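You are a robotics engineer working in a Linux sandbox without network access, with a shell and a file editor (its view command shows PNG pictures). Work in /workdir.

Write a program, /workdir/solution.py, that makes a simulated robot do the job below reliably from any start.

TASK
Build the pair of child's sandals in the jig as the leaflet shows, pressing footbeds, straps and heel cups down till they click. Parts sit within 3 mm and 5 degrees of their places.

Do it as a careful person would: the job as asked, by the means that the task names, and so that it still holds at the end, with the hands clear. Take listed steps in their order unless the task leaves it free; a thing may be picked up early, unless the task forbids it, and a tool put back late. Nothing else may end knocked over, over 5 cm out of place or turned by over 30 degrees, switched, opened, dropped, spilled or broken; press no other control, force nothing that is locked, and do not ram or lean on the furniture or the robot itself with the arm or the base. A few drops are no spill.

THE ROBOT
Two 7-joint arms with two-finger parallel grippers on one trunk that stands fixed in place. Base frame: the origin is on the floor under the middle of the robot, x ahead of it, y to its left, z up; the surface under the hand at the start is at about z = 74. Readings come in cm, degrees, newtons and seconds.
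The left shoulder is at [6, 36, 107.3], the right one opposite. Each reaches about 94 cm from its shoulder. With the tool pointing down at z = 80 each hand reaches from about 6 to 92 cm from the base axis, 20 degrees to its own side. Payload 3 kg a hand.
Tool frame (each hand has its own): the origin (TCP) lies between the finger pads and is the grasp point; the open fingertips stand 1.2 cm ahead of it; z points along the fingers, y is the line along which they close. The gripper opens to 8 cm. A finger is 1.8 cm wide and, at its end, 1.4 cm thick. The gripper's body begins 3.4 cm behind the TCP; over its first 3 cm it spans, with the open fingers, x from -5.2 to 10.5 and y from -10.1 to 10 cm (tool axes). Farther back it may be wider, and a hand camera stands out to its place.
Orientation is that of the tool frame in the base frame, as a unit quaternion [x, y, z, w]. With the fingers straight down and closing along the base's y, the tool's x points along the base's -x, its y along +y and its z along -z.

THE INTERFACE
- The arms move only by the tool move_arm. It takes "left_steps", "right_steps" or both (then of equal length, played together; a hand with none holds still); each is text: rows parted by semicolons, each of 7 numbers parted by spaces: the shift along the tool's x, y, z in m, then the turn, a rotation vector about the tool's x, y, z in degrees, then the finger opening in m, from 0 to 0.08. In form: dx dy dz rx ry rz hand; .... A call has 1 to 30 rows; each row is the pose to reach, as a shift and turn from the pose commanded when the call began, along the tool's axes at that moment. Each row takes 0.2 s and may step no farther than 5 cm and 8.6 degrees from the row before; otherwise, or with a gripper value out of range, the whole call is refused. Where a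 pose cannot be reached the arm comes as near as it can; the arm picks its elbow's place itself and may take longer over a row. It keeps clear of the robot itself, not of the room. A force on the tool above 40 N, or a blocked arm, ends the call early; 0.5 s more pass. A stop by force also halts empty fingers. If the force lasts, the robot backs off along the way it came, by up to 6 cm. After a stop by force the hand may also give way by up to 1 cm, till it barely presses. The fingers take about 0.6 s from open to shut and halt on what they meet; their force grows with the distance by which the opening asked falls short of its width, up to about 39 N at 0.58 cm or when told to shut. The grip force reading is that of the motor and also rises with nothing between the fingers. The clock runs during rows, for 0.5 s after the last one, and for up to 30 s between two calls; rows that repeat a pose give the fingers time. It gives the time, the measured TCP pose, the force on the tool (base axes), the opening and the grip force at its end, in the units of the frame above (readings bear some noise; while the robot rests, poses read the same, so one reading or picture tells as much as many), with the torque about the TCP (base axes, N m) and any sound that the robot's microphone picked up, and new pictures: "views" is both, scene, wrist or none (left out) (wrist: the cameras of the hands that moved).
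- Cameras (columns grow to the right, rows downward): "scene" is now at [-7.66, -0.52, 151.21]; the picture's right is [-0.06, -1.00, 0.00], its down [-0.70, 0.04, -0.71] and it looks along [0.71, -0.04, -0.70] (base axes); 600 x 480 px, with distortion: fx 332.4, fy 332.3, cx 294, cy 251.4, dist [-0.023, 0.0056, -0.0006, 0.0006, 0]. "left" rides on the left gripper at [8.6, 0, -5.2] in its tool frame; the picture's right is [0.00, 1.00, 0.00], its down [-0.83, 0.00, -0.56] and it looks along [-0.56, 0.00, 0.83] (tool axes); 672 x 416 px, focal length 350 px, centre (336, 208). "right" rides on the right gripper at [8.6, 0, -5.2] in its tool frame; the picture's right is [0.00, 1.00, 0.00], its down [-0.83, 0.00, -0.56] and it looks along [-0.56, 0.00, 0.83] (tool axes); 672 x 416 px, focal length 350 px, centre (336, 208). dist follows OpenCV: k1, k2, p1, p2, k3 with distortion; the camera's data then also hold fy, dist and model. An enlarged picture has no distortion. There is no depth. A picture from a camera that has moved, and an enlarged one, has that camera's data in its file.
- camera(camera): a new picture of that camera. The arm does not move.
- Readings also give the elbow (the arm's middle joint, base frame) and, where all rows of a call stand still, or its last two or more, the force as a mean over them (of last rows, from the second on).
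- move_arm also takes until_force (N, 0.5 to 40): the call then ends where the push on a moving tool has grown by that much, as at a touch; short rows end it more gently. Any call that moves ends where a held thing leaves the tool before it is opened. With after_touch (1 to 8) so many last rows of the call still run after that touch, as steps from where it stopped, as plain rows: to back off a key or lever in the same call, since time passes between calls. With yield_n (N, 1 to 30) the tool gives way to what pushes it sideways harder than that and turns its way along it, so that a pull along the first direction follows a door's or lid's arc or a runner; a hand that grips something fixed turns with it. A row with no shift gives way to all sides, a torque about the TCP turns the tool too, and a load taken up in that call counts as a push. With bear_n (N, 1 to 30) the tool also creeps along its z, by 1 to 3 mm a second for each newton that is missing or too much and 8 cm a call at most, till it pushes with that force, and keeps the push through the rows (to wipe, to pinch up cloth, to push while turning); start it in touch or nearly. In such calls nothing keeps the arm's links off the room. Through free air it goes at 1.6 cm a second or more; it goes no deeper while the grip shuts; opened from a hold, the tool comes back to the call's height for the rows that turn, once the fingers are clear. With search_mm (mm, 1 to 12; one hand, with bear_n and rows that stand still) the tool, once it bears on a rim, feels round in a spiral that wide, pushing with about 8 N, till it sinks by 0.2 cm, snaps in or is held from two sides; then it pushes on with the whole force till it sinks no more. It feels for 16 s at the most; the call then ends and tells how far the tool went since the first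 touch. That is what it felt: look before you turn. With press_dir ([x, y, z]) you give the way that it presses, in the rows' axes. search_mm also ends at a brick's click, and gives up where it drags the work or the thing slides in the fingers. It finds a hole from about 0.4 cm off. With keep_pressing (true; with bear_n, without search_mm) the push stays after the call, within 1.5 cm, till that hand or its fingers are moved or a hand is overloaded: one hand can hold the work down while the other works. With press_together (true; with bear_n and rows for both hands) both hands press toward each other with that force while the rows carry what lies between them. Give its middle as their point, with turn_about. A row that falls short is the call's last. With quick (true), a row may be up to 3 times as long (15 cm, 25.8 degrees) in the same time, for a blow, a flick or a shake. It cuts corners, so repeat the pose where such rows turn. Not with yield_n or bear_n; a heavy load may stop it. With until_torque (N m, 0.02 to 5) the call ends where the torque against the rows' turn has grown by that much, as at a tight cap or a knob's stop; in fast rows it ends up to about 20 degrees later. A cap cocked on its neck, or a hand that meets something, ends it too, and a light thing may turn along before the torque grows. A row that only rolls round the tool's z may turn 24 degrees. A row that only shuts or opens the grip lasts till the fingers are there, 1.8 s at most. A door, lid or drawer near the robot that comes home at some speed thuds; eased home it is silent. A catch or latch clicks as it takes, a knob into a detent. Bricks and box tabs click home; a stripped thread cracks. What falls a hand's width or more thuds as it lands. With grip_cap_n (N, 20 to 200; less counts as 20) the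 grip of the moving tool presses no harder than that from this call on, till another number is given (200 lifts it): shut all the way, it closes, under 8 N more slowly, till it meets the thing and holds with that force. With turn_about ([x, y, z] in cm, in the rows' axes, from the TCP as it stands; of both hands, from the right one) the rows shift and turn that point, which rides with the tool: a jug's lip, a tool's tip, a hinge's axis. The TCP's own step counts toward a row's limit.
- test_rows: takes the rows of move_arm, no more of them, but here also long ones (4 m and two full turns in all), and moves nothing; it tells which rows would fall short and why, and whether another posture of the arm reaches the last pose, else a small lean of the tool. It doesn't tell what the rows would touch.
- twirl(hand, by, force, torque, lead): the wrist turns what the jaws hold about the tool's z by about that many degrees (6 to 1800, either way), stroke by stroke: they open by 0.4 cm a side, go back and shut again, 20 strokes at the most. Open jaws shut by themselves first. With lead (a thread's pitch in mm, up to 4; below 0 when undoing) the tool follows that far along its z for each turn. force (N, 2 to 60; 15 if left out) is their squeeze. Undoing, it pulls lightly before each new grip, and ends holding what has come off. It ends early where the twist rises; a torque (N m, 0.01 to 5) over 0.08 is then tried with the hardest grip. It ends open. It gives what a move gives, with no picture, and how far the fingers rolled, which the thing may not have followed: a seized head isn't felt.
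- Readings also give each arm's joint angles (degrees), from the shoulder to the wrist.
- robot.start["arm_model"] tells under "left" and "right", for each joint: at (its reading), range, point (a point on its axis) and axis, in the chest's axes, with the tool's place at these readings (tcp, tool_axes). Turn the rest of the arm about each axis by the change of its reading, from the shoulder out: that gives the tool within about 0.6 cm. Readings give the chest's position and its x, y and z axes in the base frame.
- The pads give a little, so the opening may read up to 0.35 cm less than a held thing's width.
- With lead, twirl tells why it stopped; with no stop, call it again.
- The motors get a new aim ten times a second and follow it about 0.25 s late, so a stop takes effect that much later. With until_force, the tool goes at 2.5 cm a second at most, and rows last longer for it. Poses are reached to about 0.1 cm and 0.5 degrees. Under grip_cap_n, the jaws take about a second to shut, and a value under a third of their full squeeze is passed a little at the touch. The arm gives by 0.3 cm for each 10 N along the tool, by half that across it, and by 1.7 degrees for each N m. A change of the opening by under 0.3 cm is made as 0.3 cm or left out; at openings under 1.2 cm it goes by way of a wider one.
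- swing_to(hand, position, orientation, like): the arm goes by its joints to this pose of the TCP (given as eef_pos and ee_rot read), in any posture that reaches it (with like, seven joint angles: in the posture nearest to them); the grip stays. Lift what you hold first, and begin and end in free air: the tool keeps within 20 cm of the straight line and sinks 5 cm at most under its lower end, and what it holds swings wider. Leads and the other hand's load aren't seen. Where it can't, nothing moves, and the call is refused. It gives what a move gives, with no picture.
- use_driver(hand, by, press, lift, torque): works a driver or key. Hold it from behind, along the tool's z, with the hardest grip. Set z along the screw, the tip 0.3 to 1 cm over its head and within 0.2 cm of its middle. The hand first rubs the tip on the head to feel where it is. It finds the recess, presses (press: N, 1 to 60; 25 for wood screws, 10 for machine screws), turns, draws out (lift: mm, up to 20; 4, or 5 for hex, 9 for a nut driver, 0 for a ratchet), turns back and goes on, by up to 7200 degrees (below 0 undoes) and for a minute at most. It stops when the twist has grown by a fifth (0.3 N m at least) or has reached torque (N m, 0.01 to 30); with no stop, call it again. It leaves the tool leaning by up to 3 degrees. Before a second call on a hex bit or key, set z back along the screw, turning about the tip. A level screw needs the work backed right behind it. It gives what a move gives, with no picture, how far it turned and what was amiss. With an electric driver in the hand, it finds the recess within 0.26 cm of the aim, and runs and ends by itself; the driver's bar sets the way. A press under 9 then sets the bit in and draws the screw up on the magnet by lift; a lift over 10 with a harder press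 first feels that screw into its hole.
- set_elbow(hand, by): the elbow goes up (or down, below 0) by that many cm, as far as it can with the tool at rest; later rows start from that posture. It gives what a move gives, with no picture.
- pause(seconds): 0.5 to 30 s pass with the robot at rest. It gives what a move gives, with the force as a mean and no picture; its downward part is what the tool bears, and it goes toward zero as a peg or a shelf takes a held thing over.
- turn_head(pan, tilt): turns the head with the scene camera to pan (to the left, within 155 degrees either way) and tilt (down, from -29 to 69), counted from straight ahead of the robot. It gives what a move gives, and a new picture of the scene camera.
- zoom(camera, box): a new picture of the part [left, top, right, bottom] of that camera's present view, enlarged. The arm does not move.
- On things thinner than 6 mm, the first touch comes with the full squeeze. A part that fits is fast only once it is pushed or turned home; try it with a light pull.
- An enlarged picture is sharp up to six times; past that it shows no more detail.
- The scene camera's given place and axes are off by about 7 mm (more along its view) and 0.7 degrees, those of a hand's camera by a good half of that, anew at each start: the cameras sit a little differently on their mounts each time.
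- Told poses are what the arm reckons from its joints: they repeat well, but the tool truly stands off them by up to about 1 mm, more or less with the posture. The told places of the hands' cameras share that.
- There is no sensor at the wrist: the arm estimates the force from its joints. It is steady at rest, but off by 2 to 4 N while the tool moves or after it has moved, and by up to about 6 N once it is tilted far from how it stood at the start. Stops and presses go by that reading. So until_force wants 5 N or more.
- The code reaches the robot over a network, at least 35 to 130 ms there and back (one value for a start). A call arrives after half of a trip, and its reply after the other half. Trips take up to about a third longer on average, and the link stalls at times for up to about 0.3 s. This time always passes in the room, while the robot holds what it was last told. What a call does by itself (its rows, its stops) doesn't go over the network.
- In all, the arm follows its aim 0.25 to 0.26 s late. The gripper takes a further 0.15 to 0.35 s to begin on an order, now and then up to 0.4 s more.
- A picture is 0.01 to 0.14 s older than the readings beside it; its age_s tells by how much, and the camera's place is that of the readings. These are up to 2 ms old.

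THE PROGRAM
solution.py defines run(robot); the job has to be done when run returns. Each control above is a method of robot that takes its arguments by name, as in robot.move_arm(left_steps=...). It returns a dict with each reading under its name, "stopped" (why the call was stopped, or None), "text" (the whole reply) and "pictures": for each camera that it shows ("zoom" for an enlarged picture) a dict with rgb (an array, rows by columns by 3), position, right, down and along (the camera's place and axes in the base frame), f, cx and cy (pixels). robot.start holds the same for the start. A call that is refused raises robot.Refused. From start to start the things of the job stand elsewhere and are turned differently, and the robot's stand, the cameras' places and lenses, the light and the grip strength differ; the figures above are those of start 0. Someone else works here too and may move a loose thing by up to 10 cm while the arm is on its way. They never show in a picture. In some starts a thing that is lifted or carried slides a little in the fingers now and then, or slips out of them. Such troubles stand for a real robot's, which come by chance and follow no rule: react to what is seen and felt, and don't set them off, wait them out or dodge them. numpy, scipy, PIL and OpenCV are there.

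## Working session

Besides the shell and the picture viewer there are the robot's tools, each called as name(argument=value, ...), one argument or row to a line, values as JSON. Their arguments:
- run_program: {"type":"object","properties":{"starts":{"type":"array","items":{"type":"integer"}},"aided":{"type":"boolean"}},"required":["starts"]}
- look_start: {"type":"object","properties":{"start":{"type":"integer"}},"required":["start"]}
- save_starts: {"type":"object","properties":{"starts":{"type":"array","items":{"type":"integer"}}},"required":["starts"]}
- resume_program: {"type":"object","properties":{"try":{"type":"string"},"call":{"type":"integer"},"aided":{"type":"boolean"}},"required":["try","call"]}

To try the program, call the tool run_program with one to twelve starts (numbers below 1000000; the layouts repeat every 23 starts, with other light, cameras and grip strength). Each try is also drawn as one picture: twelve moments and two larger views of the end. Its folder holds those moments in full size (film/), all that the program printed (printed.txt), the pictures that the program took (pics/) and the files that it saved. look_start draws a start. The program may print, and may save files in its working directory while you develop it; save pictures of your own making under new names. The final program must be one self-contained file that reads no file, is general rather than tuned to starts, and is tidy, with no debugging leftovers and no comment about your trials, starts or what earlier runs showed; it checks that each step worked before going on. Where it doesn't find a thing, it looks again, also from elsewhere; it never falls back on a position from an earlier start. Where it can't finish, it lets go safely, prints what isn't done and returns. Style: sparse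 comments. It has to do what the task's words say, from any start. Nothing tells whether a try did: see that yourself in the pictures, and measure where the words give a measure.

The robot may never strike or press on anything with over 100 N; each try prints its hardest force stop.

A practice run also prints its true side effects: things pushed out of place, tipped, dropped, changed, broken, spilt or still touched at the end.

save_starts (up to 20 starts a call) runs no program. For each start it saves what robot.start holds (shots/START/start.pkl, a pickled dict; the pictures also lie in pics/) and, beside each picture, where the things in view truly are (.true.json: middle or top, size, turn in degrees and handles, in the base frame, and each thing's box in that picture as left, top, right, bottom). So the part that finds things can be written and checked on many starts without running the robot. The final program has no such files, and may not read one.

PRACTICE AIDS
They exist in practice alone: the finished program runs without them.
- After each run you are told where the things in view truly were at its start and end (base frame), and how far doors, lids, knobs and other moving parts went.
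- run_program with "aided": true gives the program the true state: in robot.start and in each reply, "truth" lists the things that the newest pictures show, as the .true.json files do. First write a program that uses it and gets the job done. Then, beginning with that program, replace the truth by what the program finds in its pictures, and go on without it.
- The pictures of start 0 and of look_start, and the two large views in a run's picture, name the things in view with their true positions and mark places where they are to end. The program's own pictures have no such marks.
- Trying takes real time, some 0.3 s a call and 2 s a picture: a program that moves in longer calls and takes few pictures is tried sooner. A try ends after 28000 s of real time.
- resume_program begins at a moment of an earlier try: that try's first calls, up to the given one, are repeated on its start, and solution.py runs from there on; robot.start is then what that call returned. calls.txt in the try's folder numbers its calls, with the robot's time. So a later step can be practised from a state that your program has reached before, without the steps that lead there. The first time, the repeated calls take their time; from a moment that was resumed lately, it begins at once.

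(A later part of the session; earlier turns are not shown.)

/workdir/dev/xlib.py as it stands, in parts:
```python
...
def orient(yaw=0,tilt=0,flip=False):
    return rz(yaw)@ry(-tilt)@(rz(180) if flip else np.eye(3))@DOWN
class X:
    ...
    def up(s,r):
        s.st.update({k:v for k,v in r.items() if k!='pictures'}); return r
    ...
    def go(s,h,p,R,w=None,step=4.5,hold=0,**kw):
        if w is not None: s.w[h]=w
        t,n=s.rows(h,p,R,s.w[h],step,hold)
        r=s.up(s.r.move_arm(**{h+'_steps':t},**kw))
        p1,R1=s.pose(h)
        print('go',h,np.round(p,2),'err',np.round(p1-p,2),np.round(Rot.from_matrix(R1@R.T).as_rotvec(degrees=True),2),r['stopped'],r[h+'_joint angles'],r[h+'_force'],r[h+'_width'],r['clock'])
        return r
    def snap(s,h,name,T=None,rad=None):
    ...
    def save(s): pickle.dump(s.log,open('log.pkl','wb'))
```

View /workdir/pics/r.png

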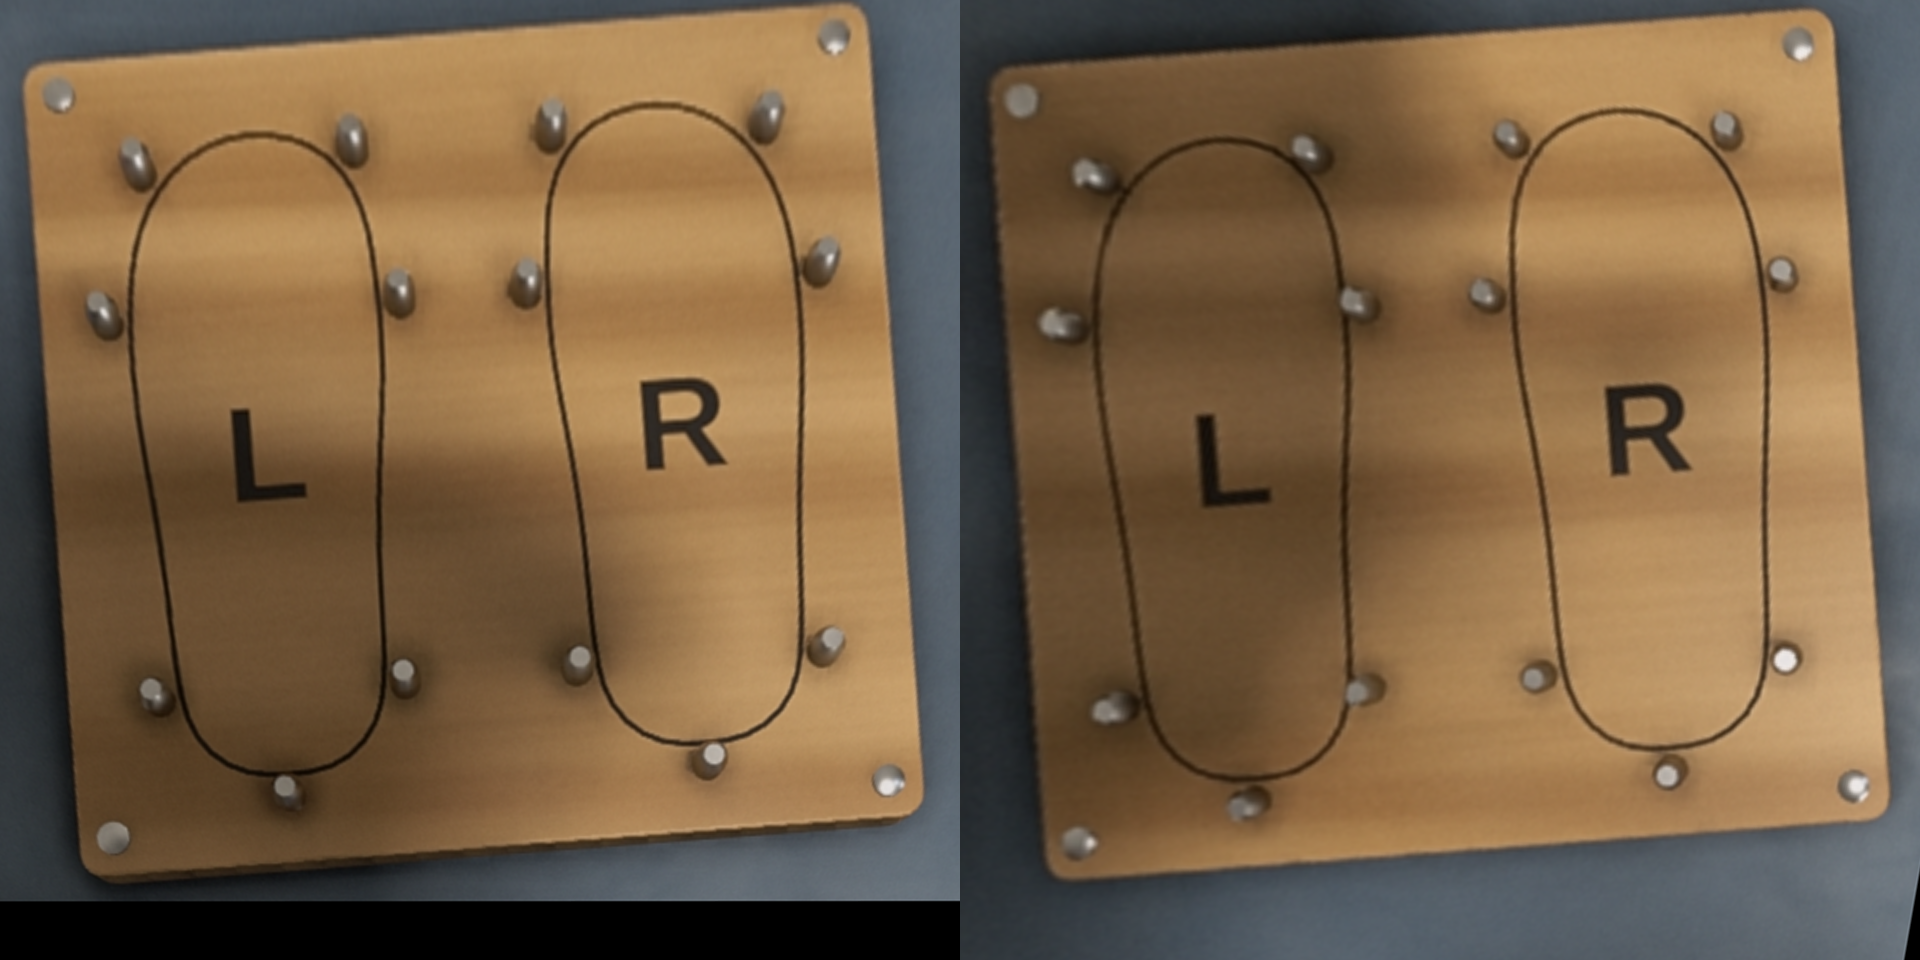

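```bash
cd /workdir; cat > dev/vis.py <<'E'
import pickle,numpy as np,cv2
from scipy.spatial.transform import Rotation as Rot
from scipy.optimize import least_squares
from scipy.ndimage import gaussian_filter1d
from scipy.interpolate import CubicSpline
np.set_printoptions(precision=3,suppress=True,linewidth=160)
def load(run): return {p['name']:p for p in pickle.load(open(f'runs/{run}/log.pkl','rb'))}
def camT(p):
    T=np.eye(4);T[:3,:3]=Rot.from_matrix(np.stack([p['right'],p['down'],p['along']],1)).as_matrix();T[:3,3]=p['position'];return T
def se3(d):
    T=np.eye(4);T[:3,:3]=Rot.from_rotvec(np.radians(d[3:6])).as_matrix();T[:3,3]=d[:3];return T
def proj(p,T,P):
    c=(P-T[:3,3])@T[:3,:3]
    return np.stack([p['cx']+p['f']*c[...,0]/c[...,2],p['cy']+p['f']*c[...,1]/c[...,2]],-1)
def tf(T,P): return P@T[:3,:3].T+T[:3,3]
def prof(img,uv,n,L,step=.5):
    s=np.arange(-L,L+.01,step);q=(uv[:,None]+n[:,None]*s[None,:,None]).astype('f4')
    ok=(q[...,0].min(1)>0)&(q[...,0].max(1)<img.shape[1]-1)&(q[...,1].min(1)>0)&(q[...,1].max(1)<img.shape[0]-1)
    return cv2.remap(img,q[...,0],q[...,1],cv2.INTER_LINEAR),s,ok
def peak(sc,s):
    i=sc[:,1:-1].argmax(1)+1;k=np.arange(len(i));a,b,c=sc[k,i-1],sc[k,i],sc[k,i+1]
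    return s[i]+np.clip(.5*(a-c)/(a-2*b+c-1e-9),-1,1)*(s[1]-s[0]),b
def norm2(p,T,P,t):
    uv=proj(p,T,P);d=proj(p,T,P+t*.01)-uv;n=np.stack([d[:,1],-d[:,0]],1);return uv,n/np.linalg.norm(n,axis=1,keepdims=True)
E
cat > dev/jigfit.py <<'E'
from vis import *
L=load('004_start12')
for n in ['j0','j4','fl0','cup7','k0','k4','or0','pad0']:
    p=L[n];h=p['hand'];R=Rot.from_quat(p['st'][h+'_ee_rot']).as_matrix();print(n,R.T@(p['position']-p['st'][h+'_eef_pos']),R.T@p['along'],R.T@p['right'])
th=np.linspace(0,2*np.pi,200,endpoint=False);K=14
B=np.stack([np.ones_like(th)]+[f(k*th) for k in range(1,K) for f in (np.cos,np.sin)],1)
def outl(c):
    r=B@c;return np.stack([8*r*np.cos(th),3.1*r*np.sin(th),0*r],1)
def model(x):
    o=outl(x[18:18+B.shape[1]]);a=o+[0,5.25,0];P=np.vstack([a,a*[1,-1,1]])
    t=np.roll(o,-1,0)-np.roll(o,1,0);t=np.vstack([t,t*[1,-1,1]])
    J=se3([x[12],x[13],x[14],x[16],x[17],x[15]]);return tf(J,P),t@J[:3,:3].T
pts=np.array([(255,132),(320,152),(365,210),(382,330),(380,500),(385,670),(360,745),(280,775),(205,745),(175,670),(155,520),(131,360),(140,230),(190,155)],float)
w=np.stack([74+12-pts[:,1]/40,.3+12-pts[:,0]/40],1)-[74.1,.25];a=np.radians(4.1);w=w@np.array([[np.cos(a),-np.sin(a)],[np.sin(a),np.cos(a)]])-[0,5.25]
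q=w/[8,3.1];an=np.arctan2(q[:,1],q[:,0]);r=np.interp(th,an,np.hypot(*q.T),period=2*np.pi)
names=['j0','j0z','j1','j3','j4','k0','k1','k3','k4']
x=np.r_[np.zeros(12),74.1,.25,75,4.1,0,0,np.linalg.lstsq(B,r,rcond=None)[0],np.zeros(6*len(names))];o=18+B.shape[1]
def T(x,i): p=L[names[i]];return camT(p)@se3(x[:6] if p['hand']=='left' else x[6:12])@se3(x[o+6*i:o+6*i+6])
for it,(Ln,sp) in enumerate([(9,1e-3),(8,1e-3),(6,1e-3),(4,1e-3),(3,1e-3),(3,.03),(3,.03)]):
    P,t=model(x);M=[]
    for i,n in enumerate(names):
        p=L[n];uv,nn=norm2(p,T(x,i),P,t);g=np.log(p['rgb'][...,0].astype('f4')+10)
        pr,s,ok=prof(g,uv,nn,Ln+3);sc=gaussian_filter1d(pr,2,axis=1,order=2)[:,6:-6];d,b=peak(sc,s[6:-6]);ok&=b>.01
        M.append((ok,(uv+nn*d[:,None])[ok],nn[ok]))
    def res(x,split=False):
        P,_=model(x);r=[((proj(L[n],T(x,i),P[m[0]])-m[1])*m[2]).sum(1) for i,(n,m) in enumerate(zip(names,M))]
        if split: return r
        return np.concatenate(r+[x[:12]/np.tile([.3,.3,.4,.4,.4,.4],2)*.3,x[16:18]/.001,x[o:]/np.tile([1,1,1,1,1,1],len(names))/sp*1,[(x[19]-0)*100]])
    x=least_squares(res,x,loss='soft_l1',f_scale=.5,max_nfev=15).x
    print(it,x[:18],np.array([np.median(abs(r)) for r in res(x,True)]))
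print(x[o:].reshape(-1,6))
O=outl(x[18:o]);print(O.min(0),O.max(0))
pickle.dump((x,O,names,[T(x,i) for i in range(len(names))]),open('dev/jig.pkl','wb'))
E
PYTHONPATH=dev python3 dev/jigfit.py
```

```text
Traceback (most recent call last):
  File "/workdir/dev/jigfit.py", line 1, in <module>
    from vis import *
  File "/workdir/dev/vis.py", line 1, in <module>
    import pickle,numpy as np,cv2
ModuleNotFoundError: No module named 'cv2'
```

```bash
cd /workdir; echo $PYTHONPATH; python3 dev/jigfit.py
```

```text
j0 [ 8.59  -0.031 -5.28 ] [-0.562  0.001  0.827] [ 0.001  1.    -0.001]
j4 [ 8.579 -0.01  -5.275] [-0.561 -0.001  0.828] [0.001 1.    0.002]
fl0 [ 8.616 -0.001 -5.287] [-0.561 -0.001  0.828] [0.001 1.    0.001]
cup7 [ 8.606  0.021 -5.304] [-0.563  0.001  0.826] [ 0.001  1.    -0.001]
k0 [ 8.63  -0.113 -5.29 ] [-0.562  0.     0.827] [0.001 1.    0.   ]
k4 [ 8.638 -0.101 -5.295] [-0.563  0.     0.826] [0.003 1.    0.002]
or0 [ 8.613 -0.12  -5.295] [-0.563 -0.001  0.826] [0.002 1.    0.002]
pad0 [ 8.621 -0.139 -5.31 ] [-0.562 -0.001  0.827] [0.    1.    0.001]
0 [ 0.105  0.152  0.005 -0.077  0.054  0.002 -0.035 -0.052 -0.008  0.029 -0.019  0.003 74.095  0.293 74.968  4.103 -0.    -0.   ] [0.553 0.629 0.256 0.293 0.653 3.458 1.409 1.458 2.432]
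1 [ 0.274  0.43   0.047 -0.22   0.159 -0.055 -0.108 -0.047 -0.048  0.028 -0.069  0.056 74.103  0.224 74.899  4.095 -0.    -0.   ] [0.112 0.158 0.162 0.198 0.128 0.296 0.169 0.213 0.225]
2 [ 0.276  0.432  0.053 -0.223  0.165 -0.068 -0.11  -0.045 -0.055  0.027 -0.072  0.067 74.104  0.222 74.899  4.092 -0.    -0.   ] [0.1   0.16  0.149 0.188 0.12  0.311 0.187 0.247 0.228]
3 [ 0.273  0.433  0.05  -0.236  0.187 -0.124 -0.111 -0.043 -0.063  0.026 -0.078  0.118 74.104  0.222 74.897  4.075 -0.    -0.   ] [0.089 0.139 0.147 0.171 0.113 0.298 0.205 0.228 0.203]
4 [ 0.275  0.331 -0.637 -0.465  0.17   0.316 -0.002 -0.084 -0.769 -0.053 -0.312  0.643 74.592  0.243 74.894  3.536  0.    -0.   ] [0.097 0.144 0.111 0.192 0.116 0.218 0.169 0.228 0.212]
5 [ 0.106  0.362 -0.098 -0.357  0.527 -0.274 -0.168 -0.042 -0.238  0.043  0.029  0.049 74.972  0.284 74.875  4.212 -0.     0.   ] [0.081 0.1   0.071 0.073 0.072 0.088 0.066 0.069 0.082]
6 [ 0.105  0.367 -0.362 -0.367  0.535 -0.288 -0.176 -0.042 -0.502  0.039  0.031  0.035 75.229  0.3   74.871  4.227 -0.     0.   ] [0.076 0.091 0.058 0.058 0.062 0.079 0.063 0.057 0.071]
[[ 0.001 -0.006  0.001  0.003  0.     0.003]
 [-0.021  0.002 -0.013 -0.001 -0.007  0.003]
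 [ 0.002 -0.001  0.052  0.002  0.003 -0.   ]
 [ 0.004  0.029 -0.013 -0.01   0.    -0.001]
 [ 0.006 -0.011  0.004  0.005  0.003 -0.005]
 [ 0.015  0.02   0.001 -0.012  0.01  -0.04 ]
 [-0.027 -0.011  0.002  0.005 -0.012  0.012]
 [-0.016  0.018 -0.04  -0.009 -0.007  0.003]
 [ 0.029 -0.044  0.016  0.021  0.008  0.001]]
[-8.326 -3.091  0.   ] [8.005 3.313 0.   ]
```

```bash
cd /workdir
cat > dev/shapefit.py <<'E'
from vis import *
import sys
L=load('004_start12')
x0,O,_,_=pickle.load(open('dev/jig.pkl','rb'))
O=O[:,:2]-(O.min(0)+O.max(0))[:2]/2;O*=16.08/np.ptp(O[:,0])
NK=28
s=np.r_[0,np.cumsum(np.linalg.norm(np.diff(np.vstack([O,O[:1]]),axis=0),axis=1))]
tg=np.roll(O,-1,0)-np.roll(O,1,0);an=np.unwrap(np.arctan2(tg[:,1],tg[:,0]));cum=s[:-1]+np.r_[0,np.cumsum(abs(np.diff(gaussian_filter1d(an,2))))]*2.5
idx=np.searchsorted(cum,np.linspace(0,cum[-1]+.2,NK,endpoint=False));K0=O[idx];KN=np.stack([tg[idx,1],-tg[idx,0]],1);KN/=np.linalg.norm(KN,axis=1,keepdims=True)
def spline(K,n=112):
    return CubicSpline(np.arange(len(K)+1),np.vstack([K,K[:1]]),bc_type='periodic')(np.arange(n)*len(K)/n)
def normals(o):
    t=np.roll(o,-1,0)-np.roll(o,1,0);t/=np.linalg.norm(t,axis=1,keepdims=True);return np.stack([t[:,1],-t[:,0]],1)
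def z3(o,z): return np.c_[o,np.full(len(o),z)]
def knots(q): return K0+KN*np.array([q['k%d'%i] for i in range(NK)])[:,None]
def slab(o,levels):
    n=normals(o);rings=np.stack([z3(o-n*i,z) for z,i in levels],1);N=len(o);out=[]
    cuts=[0,N//4-6,N//4-3,N//4,N//4+3,N//4+6,N//4+9,N//4+12,N//2]
    for a,b in zip(cuts[:-1],cuts[1:]):
        i=np.r_[a:b+1,N-b:N-a+1]%N;out.append(rings[i].reshape(-1,3))
    return out
def circ(u,v,r,z,n=32):
    a=np.arange(n)*2*np.pi/n;return np.stack([u+r*np.cos(a),v+r*np.sin(a),0*a+z],1)
def rect(u,v,a,b,z): return np.array([[u-a/2,v-b/2,z],[u+a/2,v-b/2,z],[u+a/2,v+b/2,z],[u-a/2,v+b/2,z]])
def footbed(q):
    o=spline(knots(q));h=1.2
    loops=[circ(q['hu'],q['hv'],q['hr'],h),rect(q['ru'],q['rv'],q['sw'],q['rl'],h)]
    for k in 'tic':
        for sg in (1,-1): loops.append(rect(q[k+'u'],q[k+'v']+sg*q[k+'s'],q[k+'l'],q['sw'],h))
    return slab(o,[(0,q['fb']),(q['fb'],0),(h-q['fc'],0),(h,q['fc'])]),loops
def outsole(q):
    o=spline(knots(q))
    return slab(o,[(0,q['ob']),(q['oz'],0),(q['oh'],0)]),[circ(q['hu'],q['hv'],q['pr'],q['oh'])]
def tab(u,v,l,t,h,c,e,along_u=True):
    P=np.array([(a*ll/2,b*tt/2,z) for z,ll,tt in((0,l-e,t*.3),(c,l,t),(h,l,t)) for a in(1,-1) for b in(1,-1)])
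    if not along_u: P=P[:,[1,0,2]]
    return P+[u,v,0]
def section(w,t,r): return np.array([(a*x,b*y) for a in(1,-1) for b in(1,-1) for x,y in((w/2,t/2-r),(w/2-r*.3,t/2-r*.3),(w/2-r,t/2))])
def arch(a,b,leg,n,N=20):
    th=np.linspace(0,np.pi,N+1);c,s=np.cos(th),np.sin(th)
    P=np.stack([a*np.sign(c)*abs(c)**(2/n),b*abs(s)**(2/n)],1);P=np.vstack([[a,-leg],P,[-a,-leg]])
    t=np.gradient(P,axis=0);t[[0,1]]=[0,1];t[[-1,-2]]=[0,-1];t/=np.linalg.norm(t,axis=1,keepdims=True);return P,np.stack([t[:,1],-t[:,0]],1)
def strap(k):
    def f(q):
        g=lambda n:q[k+n];P,N=arch(g('a'),g('b'),g('top')-g('b')-q['th'],g('n'));P=P+[0,g('top')-g('b')];S=section(g('w'),g('t'),g('r'))
        rings=[np.c_[S[:,0],p+S[:,1:]*n] for p,n in zip(P,N)]
        pc=[np.vstack(r) for r in zip(rings[:-1],rings[1:])]+[tab(0,s*g('ta'),q['tl'],q['tt'],q['th'],q['tc'],q['te']) for s in(1,-1)]
        if k=='P': pc.append(np.vstack([circ(0,0,q['flr'],z,6)[:,[1,0,2]] for z in(q['flz']-.15,q['flz'])]))
        return pc,[]
    return f
def cup(q):
    P,N=arch(q['Ca'],q['Cb'],q['Cleg'],q['Cn']);S=section(q['Ch']-q['th'],q['Ct'],q['Cr'])
    rings=[]
    for p,n in zip(P,N):
        w=p+S[:,1:]*n;rings.append(np.c_[-(w[:,1]-q['Cb']+q['Cback']),w[:,0],S[:,0]+(q['Ch']+q['th'])/2])
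    return [np.vstack(r) for r in zip(rings[:-1],rings[1:])]+[tab(0,s*q['Cta'],q['Ctl'],q['tt'],q['th'],q['tc'],q['te']) for s in(1,-1)]+[tab(-q['Ctr'],0,q['Crl'],q['tt'],q['th'],q['tc'],q['te'],False)],[]
def pad(q):
    return [np.vstack([circ(0,0,q['Dr']-q['Db'],0),circ(0,0,q['Dr'],q['Db']),circ(0,0,q['Dr'],q['Dh'])]),np.vstack([circ(0,0,q['Dc'],q['Dh']),circ(0,0,q['Dc'],1.6-q['Dz']),circ(0,0,q['Dt'],1.6)])],[]
def jig(q):
    o=z3(spline(knots(q))+normals(spline(knots(q)))*q['jo']+[0,q['jv']],0)
    return [],[o,o*[1,-1,1]]
q=dict(hu=-5.2,hv=0,hr=1.03,ru=-7.45,rv=0,sw=.37,rl=1.07,tu=3.65,tv=0,ts=2.5,tl=1.69,iu=-.56,iv=0,cu=-5.28,cv=0,cs=2.1,cl=.88,il=1.69,fb=.02,fc=.1,ob=.02,oz=.2,oh=1.0,pr=1.35,jo=0,jv=5.25,
 th=.7,tt=.3,tc=.15,te=.01,Pa=2.5,Pb=2,Ptop=3.3,Pn=2.3,Pw=2.3,Pt=.33,Pr=.12,Pta=2.5,Ta=2.25,Tb=2.8,Ttop=4.6,Tn=2.3,Tw=2.3,Tt=.33,Tr=.12,Tta=2.25,flr=.85,flz=3.65,
 Ca=2.1,Cb=2.1,Cleg=.6,Cn=2.1,Ch=3.4,Ct=.33,Cr=.12,Cback=2.15,Cta=2.1,Ctl=.8,Ctr=2.15,Crl=1,Dr=1.3,Db=.02,Dh=.3,Dc=1,Dz=.25,Dt=.82,jz=74.95)
q['is']=2.25;q['sl']=1.69
q.update({'k%d'%i:0 for i in range(NK)})
def strapq(k):
    f=strap(k);return lambda q:f({**q,'tl':q['stl']})
q['stl']=1.55
def mir(f): return lambda q:[[p*[1,-1,1] for p in l] for l in f(q)]
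objs={'jig':(jig,[74.1,.25,4.1],['j0','j0z','j1','j3','j4','k0','k1','k3','k4']),
 'fl':(footbed,[67.4,-17.1,4],['fl0','fl1','fl2']),'fr':(mir(footbed),[66.8,-26.5,9],['fr0','fr1','fr2']),
 'ol':(outsole,[68.7,27,13],['ol0','ol1','ol2']),'or':(mir(outsole),[66.1,17.3,6],['or0','or1','or2']),
 'teal':(strapq('T'),[83.2,-18.3,24],['teal%d'%i for i in range(5)]),'pink':(strapq('P'),[80.7,27.9,0],['pink%d'%i for i in range(5)]),
 'cup':(cup,[74.8,-38.52,6],['cup%d'%i for i in range(8)]),'pad':(pad,[78,41.8,0],['pad0','pad1','pad2'])}
for n,(f,p,pics) in objs.items():
    for i in range(3): q[n+'_%d'%i]=p[i]
    for m in pics:
        for i in range(6): q[m+'_e%d'%i]=0
for h,d in(('left',[.27,.43,.05,-.22,.16,-.06]),('right',[-.11,-.045,-.05,.03,-.07,.06])):
    for i in range(6): q[h+'%d'%i]=d[i]
def pose(q,n): return se3([q[n+'_0'],q[n+'_1'],q['jz'] if n=='jig' else 74,0,0,q[n+'_2']])
def cam(q,m): p=L[m];return camT(p)@se3([q[p['hand']+'%d'%i] for i in range(6)])@se3([q[m+'_e%d'%i] for i in range(6)])
def assoc(p,T,pcs,loops,sp=4):
    H,W=p['rgb'].shape[:2];mask=np.zeros((H*2,W*2),'u1');A=[];off=0
    for k,P in enumerate(pcs+loops):
        uv=proj(p,T,P)
        if k<len(pcs):
            h=cv2.convexHull(uv.astype('f4'),returnPoints=False)[:,0];cv2.fillConvexPoly(mask,np.round((uv[h]*2+.5)*16).astype('i4'),1,shift=4)
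        else: h=np.arange(len(P))
        a,b=h,np.roll(h,-1);d=uv[b]-uv[a];ln=np.linalg.norm(d,axis=1)+1e-9;sg=np.sign((uv[a,0]*uv[b,1]-uv[a,1]*uv[b,0]).sum())
        cum=np.r_[0,np.cumsum(ln)];s=np.arange(sp/2,cum[-1],sp);i=np.searchsorted(cum,s)-1;fr=(s-cum[i])/ln[i]
        keep=np.ones(len(i),bool) if len(P)!=4 else (np.minimum(fr,1-fr)*ln[i]>2.5)
        n=sg*np.stack([d[i,1],-d[i,0]],1)/ln[i,None]
        A.append(np.c_[a[i]+off,b[i]+off,fr,uv[a[i]]+d[i]*fr[:,None],n,np.full(len(i),k>=len(pcs))][keep]);off+=len(P)
    A=np.vstack(A);ok=np.ones(len(A),bool)
    for dd in(1.2,5):
        o=np.round((A[:,3:5]+A[:,5:7]*dd)*2+.5).astype(int);ok&=mask[o[:,1].clip(0,2*H-1),o[:,0].clip(0,2*W-1)]==0
    return A[ok|(A[:,7]>0)]
def measure(q,Ln):
    M={}
    for n,(f,_,pics) in objs.items():
        pcs,loops=f(q)
        for m in pics:
            p=L[m];T=np.linalg.inv(pose(q,n))@cam(q,m);A=assoc(p,T,pcs,loops,6);img=p['rgb'].astype('f4')
            l=min(Ln,4) if n=='jig' else Ln
            pr,s,ok=prof(img,A[:,3:5],A[:,5:7],l+3)
            if n=='jig': sc=gaussian_filter1d(np.log(pr[...,0]+10),2,axis=1,order=2);thr=.01
            else:
                g=gaussian_filter1d(pr,1.5,axis=1,order=1);lg=gaussian_filter1d(np.log(pr+8),1.5,axis=1,order=1)
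                ch={'teal':[-1,.7,.3],'pink':[1,-.5,-.5],'cup':[.5,-1,.5],'pad':[-1,0,1]}.get(n)
                if ch is not None:
                    c=np.clip(-(lg@ch),0,None);sc=c if Ln>3 else np.linalg.norm(g,axis=2)*(c.max(1,keepdims=True)>.008);thr=.005 if Ln>3 else 1.
                else:
                    sc=-g[...,0]*np.where(A[:,7]>0,-1,1)[:,None];thr=1.5
                    sc=np.where((A[:,7:8]==0)&(Ln>3),-(lg@[1,0,-1.])*200,sc)
            d,b=peak(sc[:,6:-6],s[6:-6]);ok&=(b>thr)&(abs(d)<l-.4)
            M[m]=(A[ok],(A[:,3:5]+A[:,5:7]*d[:,None])[ok])
    return M
def objres(q,M,n):
    f,_,pics=objs[n];pcs,loops=f(q);V=tf(pose(q,n),np.vstack(pcs+loops));out=[]
    for m in pics:
        A,uv=M[m];P=V[A[:,0].astype(int)]*(1-A[:,2:3])+V[A[:,1].astype(int)]*A[:,2:3]
        out.append(((proj(L[m],cam(q,m),P)-uv)*A[:,5:7]).sum(1))
    return out
q0=dict(q)
def sig(k,shape):
    if '_e' in k: return .03 if shape else 1e-3
    if k[:4] in('left','righ'): return .3
    if k[-2]=='_' : return {'0':.04,'1':.04,'2':.4}[k[-1]] if k[:3] not in('jig','cup') else 1
    return shape*(.1 if k[0]!='k' else .03)+1e-4
def fit(q,M,shape):
    keys=list(q)
    for it in range(3):
        Hh=np.zeros((len(keys),)*2);g=np.zeros(len(keys))
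        for n,(f,_,pics) in objs.items():
            r=np.concatenate(objres(q,M,n));own=[i for i,k in enumerate(keys) if ('_' not in k) or k.split('_')[0] in pics+[n]]
            J=np.stack([(np.concatenate(objres({**q,keys[i]:q[keys[i]]+1e-4},M,n))-r)/1e-4 for i in own],1)
            c=max(.3,2*np.median(abs(r)));w=1/(1+(r/c)**2)/c**2*.1
            Hh[np.ix_(own,own)]+=J.T@(J*w[:,None]);g[own]+=J.T@(w*r)
        S=np.array([sig(k,shape) for k in keys]);x=np.array([q[k]-q0[k] for k in keys])
        d=-np.linalg.solve(Hh+np.diag(S**-2),g+x/S**2);q={k:q[k]+v for k,v in zip(keys,d)}
    return q
def draw(q,M,names,out):
    ims=[]
    for m in names:
        im=L[m]['rgb'].copy();A,uv=M[m]
        for a in A: cv2.circle(im,tuple(np.round(a[3:5]).astype(int)),1,(255,0,0),-1)
        ims.append(im)
    cv2.imwrite(out,np.vstack([np.hstack(ims[i:i+3]) for i in range(0,len(ims),3)])[...,::-1])
if __name__=='__main__':
    for Ln,sh in[(14,0),(14,.3),(10,1),(7,1),(5,1),(3,1),(3,1),(3,1)]:
        M=measure(q,Ln);q=fit(q,M,sh)
        print(Ln,{n:np.round([np.median(abs(r)) for r in objres(q,M,n)],2).tolist() for n in objs},flush=True)
    print({k:round(float(v),3) for k,v in q.items() if '_e' not in k})
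    print('per-picture', np.array([[q[m+'_e%d'%i] for i in range(6)] for o in objs.values() for m in o[2]]).std(0))
    print(np.round(knots(q),3).tolist(),np.ptp(spline(knots(q)),axis=0),spline(knots(q)).min(0))
    pickle.dump(q,open('dev/q.pkl','wb'));M=measure(q,3)
    draw(q,M,['fl0','fr1','or1','teal1','teal3','pink3','cup0','cup7','pad0'],'pics/r.png')
E
time python3 dev/shapefit.py
```

```text
14 {'jig': [1.02, 1.28, 0.97, 1.11, 1.24, 0.89, 1.13, 1.19, 1.16], 'fl': [1.17, 1.45, 1.3], 'fr': [0.92, 0.86, 1.22], 'ol': [2.95, 3.27, 2.53], 'or': [3.02, 2.1, 3.41], 'teal': [3.88, 3.5, 2.95, 3.02, 2.25], 'pink': [1.47, 2.36, 2.23, 2.3, 2.89], 'cup': [1.46, 1.73, 2.85, 1.61, 0.71, 1.73, 2.11, 3.35], 'pad': [4.4, 3.37, 1.64]}
14 {'jig': [0.39, 0.43, 0.42, 0.6, 0.46, 0.43, 0.7, 0.67, 0.59], 'fl': [0.56, 0.32, 0.62], 'fr': [0.43, 0.34, 0.91], 'ol': [1.72, 0.99, 1.86], 'or': [1.6, 1.04, 2.57], 'teal': [1.16, 1.22, 1.22, 0.93, 0.78], 'pink': [0.71, 1.4, 1.0, 1.29, 0.81], 'cup': [0.68, 0.63, 0.92, 0.53, 0.41, 0.7, 0.82, 0.57], 'pad': [1.9, 0.59, 0.45]}
10 {'jig': [0.1, 0.09, 0.12, 0.06, 0.12, 0.13, 0.09, 0.09, 0.08], 'fl': [0.16, 0.15, 0.23], 'fr': [0.15, 0.11, 0.27], 'ol': [0.57, 0.46, 0.58], 'or': [0.56, 0.5, 1.05], 'teal': [0.86, 0.67, 0.68, 0.61, 0.41], 'pink': [0.48, 0.78, 0.75, 0.83, 0.54], 'cup': [0.56, 0.47, 0.55, 0.52, 0.48, 0.47, 0.39, 0.43], 'pad': [0.55, 0.42, 0.31]}
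7 {'jig': [0.07, 0.07, 0.1, 0.05, 0.09, 0.1, 0.06, 0.07, 0.07], 'fl': [0.15, 0.13, 0.22], 'fr': [0.15, 0.1, 0.21], 'ol': [0.41, 0.41, 0.38], 'or': [0.42, 0.4, 0.74], 'teal': [0.68, 0.57, 0.57, 0.56, 0.4], 'pink': [0.47, 0.62, 0.68, 0.78, 0.39], 'cup': [0.57, 0.46, 0.62, 0.55, 0.48, 0.47, 0.36, 0.42], 'pad': [0.48, 0.44, 0.38]}
5 {'jig': [0.07, 0.06, 0.1, 0.05, 0.08, 0.09, 0.06, 0.07, 0.07], 'fl': [0.15, 0.13, 0.21], 'fr': [0.14, 0.1, 0.21], 'ol': [0.4, 0.35, 0.35], 'or': [0.39, 0.38, 0.61], 'teal': [0.61, 0.56, 0.58, 0.54, 0.38], 'pink': [0.46, 0.57, 0.68, 0.78, 0.38], 'cup': [0.56, 0.47, 0.61, 0.57, 0.48, 0.49, 0.36, 0.42], 'pad': [0.46, 0.44, 0.38]}
3 {'jig': [0.06, 0.06, 0.09, 0.05, 0.07, 0.08, 0.05, 0.07, 0.07], 'fl': [0.13, 0.11, 0.14], 'fr': [0.13, 0.09, 0.16], 'ol': [0.23, 0.24, 0.24], 'or': [0.26, 0.22, 0.4], 'teal': [0.37, 0.53, 0.52, 0.65, 0.64], 'pink': [0.41, 0.31, 0.46, 0.51, 0.28], 'cup': [0.22, 0.26, 0.38, 0.3, 0.34, 0.3, 0.24, 0.3], 'pad': [0.22, 0.23, 0.35]}
3 {'jig': [0.06, 0.06, 0.1, 0.05, 0.08, 0.09, 0.05, 0.07, 0.08], 'fl': [0.13, 0.1, 0.14], 'fr': [0.12, 0.1, 0.16], 'ol': [0.17, 0.2, 0.21], 'or': [0.2, 0.19, 0.26], 'teal': [0.34, 0.57, 0.56, 0.66, 0.62], 'pink': [0.39, 0.27, 0.5, 0.51, 0.27], 'cup': [0.23, 0.24, 0.38, 0.3, 0.36, 0.24, 0.25, 0.28], 'pad': [0.22, 0.2, 0.37]}
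3 {'jig': [0.06, 0.06, 0.09, 0.05, 0.08, 0.09, 0.05, 0.07, 0.07], 'fl': [0.14, 0.11, 0.14], 'fr': [0.13, 0.1, 0.16], 'ol': [0.17, 0.18, 0.2], 'or': [0.18, 0.18, 0.25], 'teal': [0.36, 0.56, 0.53, 0.63, 0.59], 'pink': [0.38, 0.3, 0.5, 0.5, 0.29], 'cup': [0.24, 0.23, 0.39, 0.3, 0.34, 0.22, 0.24, 0.28], 'pad': [0.21, 0.2, 0.37]}
{'hu': -5.156, 'hv': -0.036, 'hr': 1.029, 'ru': -7.402, 'rv': -0.038, 'sw': 0.37, 'rl': 1.066, 'tu': 3.596, 'tv': -0.039, 'ts': 2.486, 'tl': 1.665, 'iu': -0.583, 'iv': -0.038, 'cu': -5.258, 'cv': -0.037, 'cs': 2.089, 'cl': 0.872, 'il': 1.661, 'fb': -0.008, 'fc': 0.13, 'ob': 0.135, 'oz': 0.171, 'oh': 1.034, 'pr': 1.325, 'jo': -0.07, 'jv': 5.214, 'th': 0.837, 'tt': 0.306, 'tc': 0.186, 'te': 0.148, 'Pa': 2.449, 'Pb': 2.183, 'Ptop': 3.404, 'Pn': 2.291, 'Pw': 2.283, 'Pt': 0.298, 'Pr': 0.121, 'Pta': 2.487, 'Ta': 2.213, 'Tb': 3.083, 'Ttop': 4.6, 'Tn': 2.261, 'Tw': 2.279, 'Tt': 0.285, 'Tr': 0.122, 'Tta': 2.252, 'flr': 0.94, 'flz': 3.76, 'Ca': 2.084, 'Cb': 2.18, 'Cleg': 0.659, 'Cn': 2.166, 'Ch': 3.379, 'Ct': 0.287, 'Cr': 0.098, 'Cback': 2.144, 'Cta': 2.087, 'Ctl': 0.79, 'Ctr': 2.138, 'Crl': 1.004, 'Dr': 1.293, 'Db': 0.111, 'Dh': 0.37, 'Dc': 0.993, 'Dz': 0.247, 'Dt': 0.815, 'jz': 74.787, 'is': 2.247, 'sl': 1.69, 'k0': -0.034, 'k1': -0.028, 'k2': -0.015, 'k3': 0.002, 'k4': 0.025, 'k5': 0.025, 'k6': 0.039, 'k7': 0.035, 'k8': 0.037, 'k9': 0.04, 'k10': 0.04, 'k11': 0.016, 'k12': -0.012, 'k13': -0.021, 'k14': -0.016, 'k15': -0.012, 'k16': -0.018, 'k17': 0.029, 'k18': 0.029, 'k19': 0.034, 'k20': 0.032, 'k21': 0.032, 'k22': 0.041, 'k23': 0.019, 'k24': 0.035, 'k25': -0.004, 'k26': -0.017, 'k27': -0.035, 'stl': 1.582, 'jig_0': 75.033, 'jig_1': 0.291, 'jig_2': 4.247, 'fl_0': 67.385, 'fl_1': -17.126, 'fl_2': 3.667, 'fr_0': 66.789, 'fr_1': -26.564, 'fr_2': 9.454, 'ol_0':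 68.67, 'ol_1': 26.898, 'ol_2': 12.695, 'or_0': 66.008, 'or_1': 17.235, 'or_2': 6.148, 'teal_0': 83.17, 'teal_1': -18.326, 'teal_2': 23.648, 'pink_0': 80.688, 'pink_1': 27.786, 'pink_2': -0.298, 'cup_0': 74.806, 'cup_1': -38.523, 'cup_2': 6.263, 'pad_0': 77.969, 'pad_1': 41.742, 'pad_2': -0.02, 'left0': 0.128, 'left1': 0.301, 'left2': 0.466, 'left3': -0.306, 'left4': 0.497, 'left5': -0.295, 'right0': -0.192, 'right1': -0.05, 'right2': 0.339, 'right3': 0.085, 'right4': 0.032, 'right5': 0.003}
per-picture [0.025 0.027 0.012 0.012 0.01  0.004]
[[8.004, -0.111], [7.768, 0.945], [7.157, 1.854], [6.207, 2.551], [4.868, 2.999], [3.184, 3.172], [1.472, 3.149], [-0.343, 2.993], [-2.261, 2.808], [-4.096, 2.717], [-5.863, 2.574], [-6.81, 2.284], [-7.562, 1.655], [-7.924, 0.905], [-8.024, -0.309], [-7.846, -1.222], [-7.244, -2.048], [-6.349, -2.503], [-4.935, -2.682], [-3.23, -2.719], [-1.387, -2.816], [0.386, -3.002], [2.156, -3.17], [3.842, -3.161], [5.542, -3.011], [6.652, -2.623], [7.415, -2.013], [7.891, -1.077]] [16.032  6.368] [-8.024 -3.186]
real	0m51.824s
user	1m12.307s
sys	0m0.311s
```

View /workdir/pics/r.png

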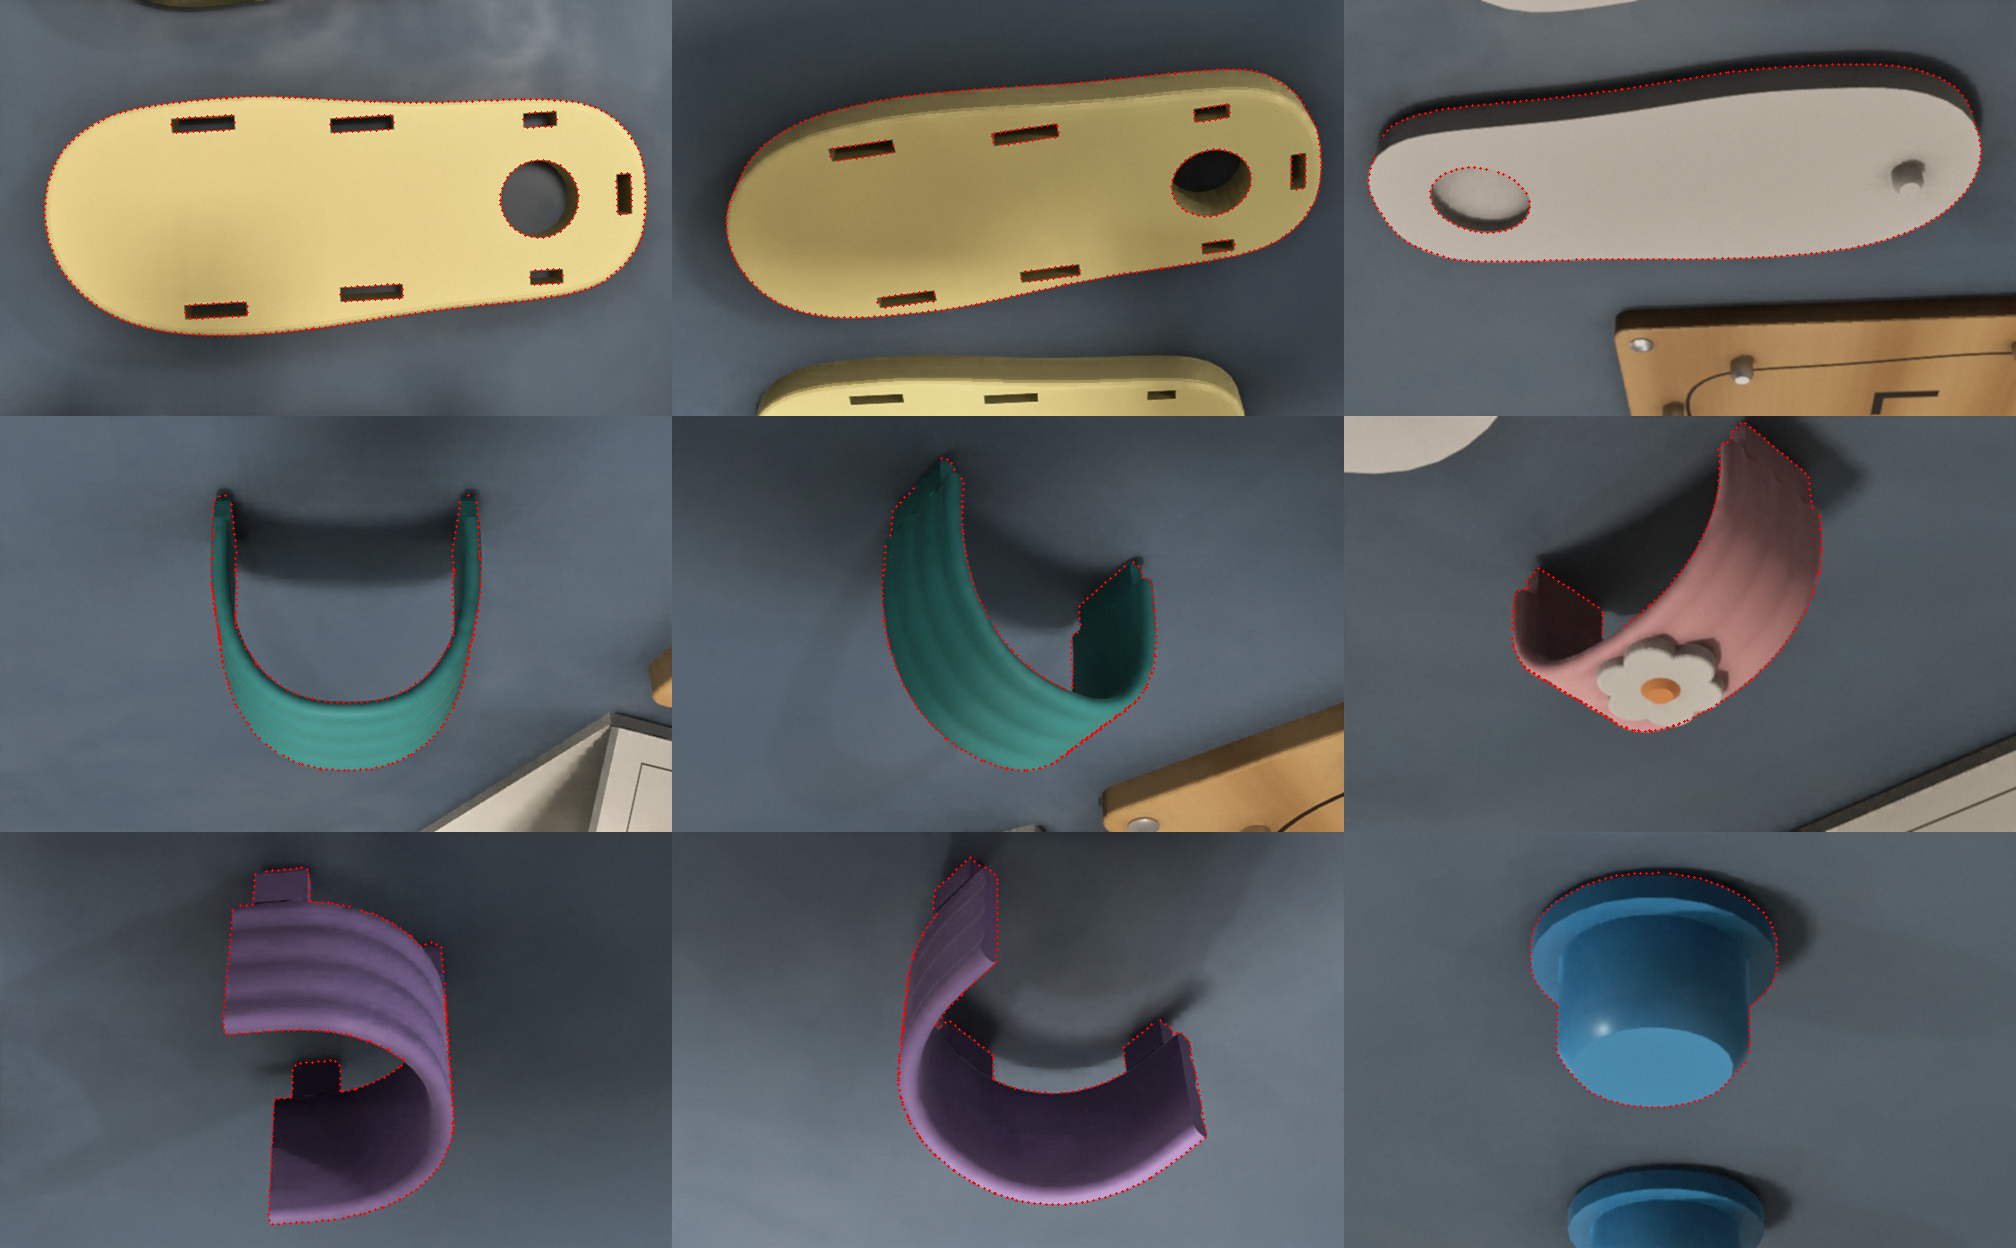

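```bash
cd /workdir
cat dev/xlib.py > solution.py; cat >> solution.py <<'E'
def run(robot):
    x=X(robot)
    h='right'
    x.go('left',[52,36,100],orient())
    x.go(h,[58,-30,100],orient())
    for w in (8,6.4,5.2,2,0):
        x.go(h,[58,-30,100],orient(),w=w,hold=3); x.snap(h,'f%d'%int(w))
    x.go(h,[58,-30,100],orient(),w=6,hold=3)
    p=robot.zoom(camera=h,box=[100,280,320,416])['pictures']['zoom']; Image.fromarray(p['rgb']).save('fz.png')
    for row in ['0 0 0 0 0 -170 0.06','0 0 0 0 0 170 0.06','-0.1 0 0.1 0 0 0 0.06; -0.4 0 0.1 0 0 0 0.06; -0.2 0 0.2 0 0 0 0.06','-0.235 0 0.22 0 0 0 0.06','-0.27 0 0.22 0 0 0 0.06','-0.29 0 0.22 0 0 0 0.06']:
        print(row,robot.test_rows(right_steps=row))
    x.go(h,[58,-14,90],orient(0))
    x.go('left',[58,14,95],orient(-90,35)); x.snap('left','side')
    x.go('left',[58,30,100],orient(0))
    x.go(h,[58,-14,90],orient(90))
    x.go('left',[58,14,95],orient(-90,35)); x.snap('left','front')
    x.go('left',[52,36,100],orient(0))
    x.go(h,[62,-14,92],orient(0,10,True))
    J=[75,0.3,75]
    print(x.go(h,[72,-5,92],orient(4,25,True))['text']); x.snap(h,'fl1')
    x.go(h,[78.6,-4.6,82],orient(4,25,True)); x.snap(h,'fl2')
    rng=np.random.default_rng(0)
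    for i in range(10):
        p=np.array([72,-4.6,82])+rng.normal(size=3)*[.1,.1,.1]*(1 if i<6 else 5)
        x.go(h,p,orient(4,25,True),hold=i%2*3)
    p0,R0=x.pose(h)
    for i in range(6):
        r=x.up(robot.move_arm(right_steps='0 0.0003 0 0 0 0 0.06')); print(r['right_eef_pos'],r['right_ee_rot'])
    for i in range(3):
        r=x.up(robot.pause(seconds=1)); print(r['right_eef_pos'],r['right_ee_rot'],r['right_force'])
    x.go(h,[58,-4,80],orient(4,0,True),w=0,hold=2)
    r=x.go(h,[58,-4,74.5],orient(4,0,True),until_force=6); print(r['text'])
    p,R=x.pose(h)
    for i in range(6):
        r=x.up(robot.move_arm(right_steps='0 0 0.002 0 0 0 0')); print(r['right_eef_pos'],r['right_force'],r['stopped'])
    x.go(h,[58,-4,77],orient(4,0,True))
    x.go(h,[58,-4,75.8],orient(4,0,True))
    r=x.up(robot.move_arm(right_steps=';'.join(['0 0 0 0 0 0 0']*10),bear_n=20)); print(r['text'])
    x.go(h,[58,-4,85],orient(4,0,True))
    x.save()
E
```

```text
(no output)
```

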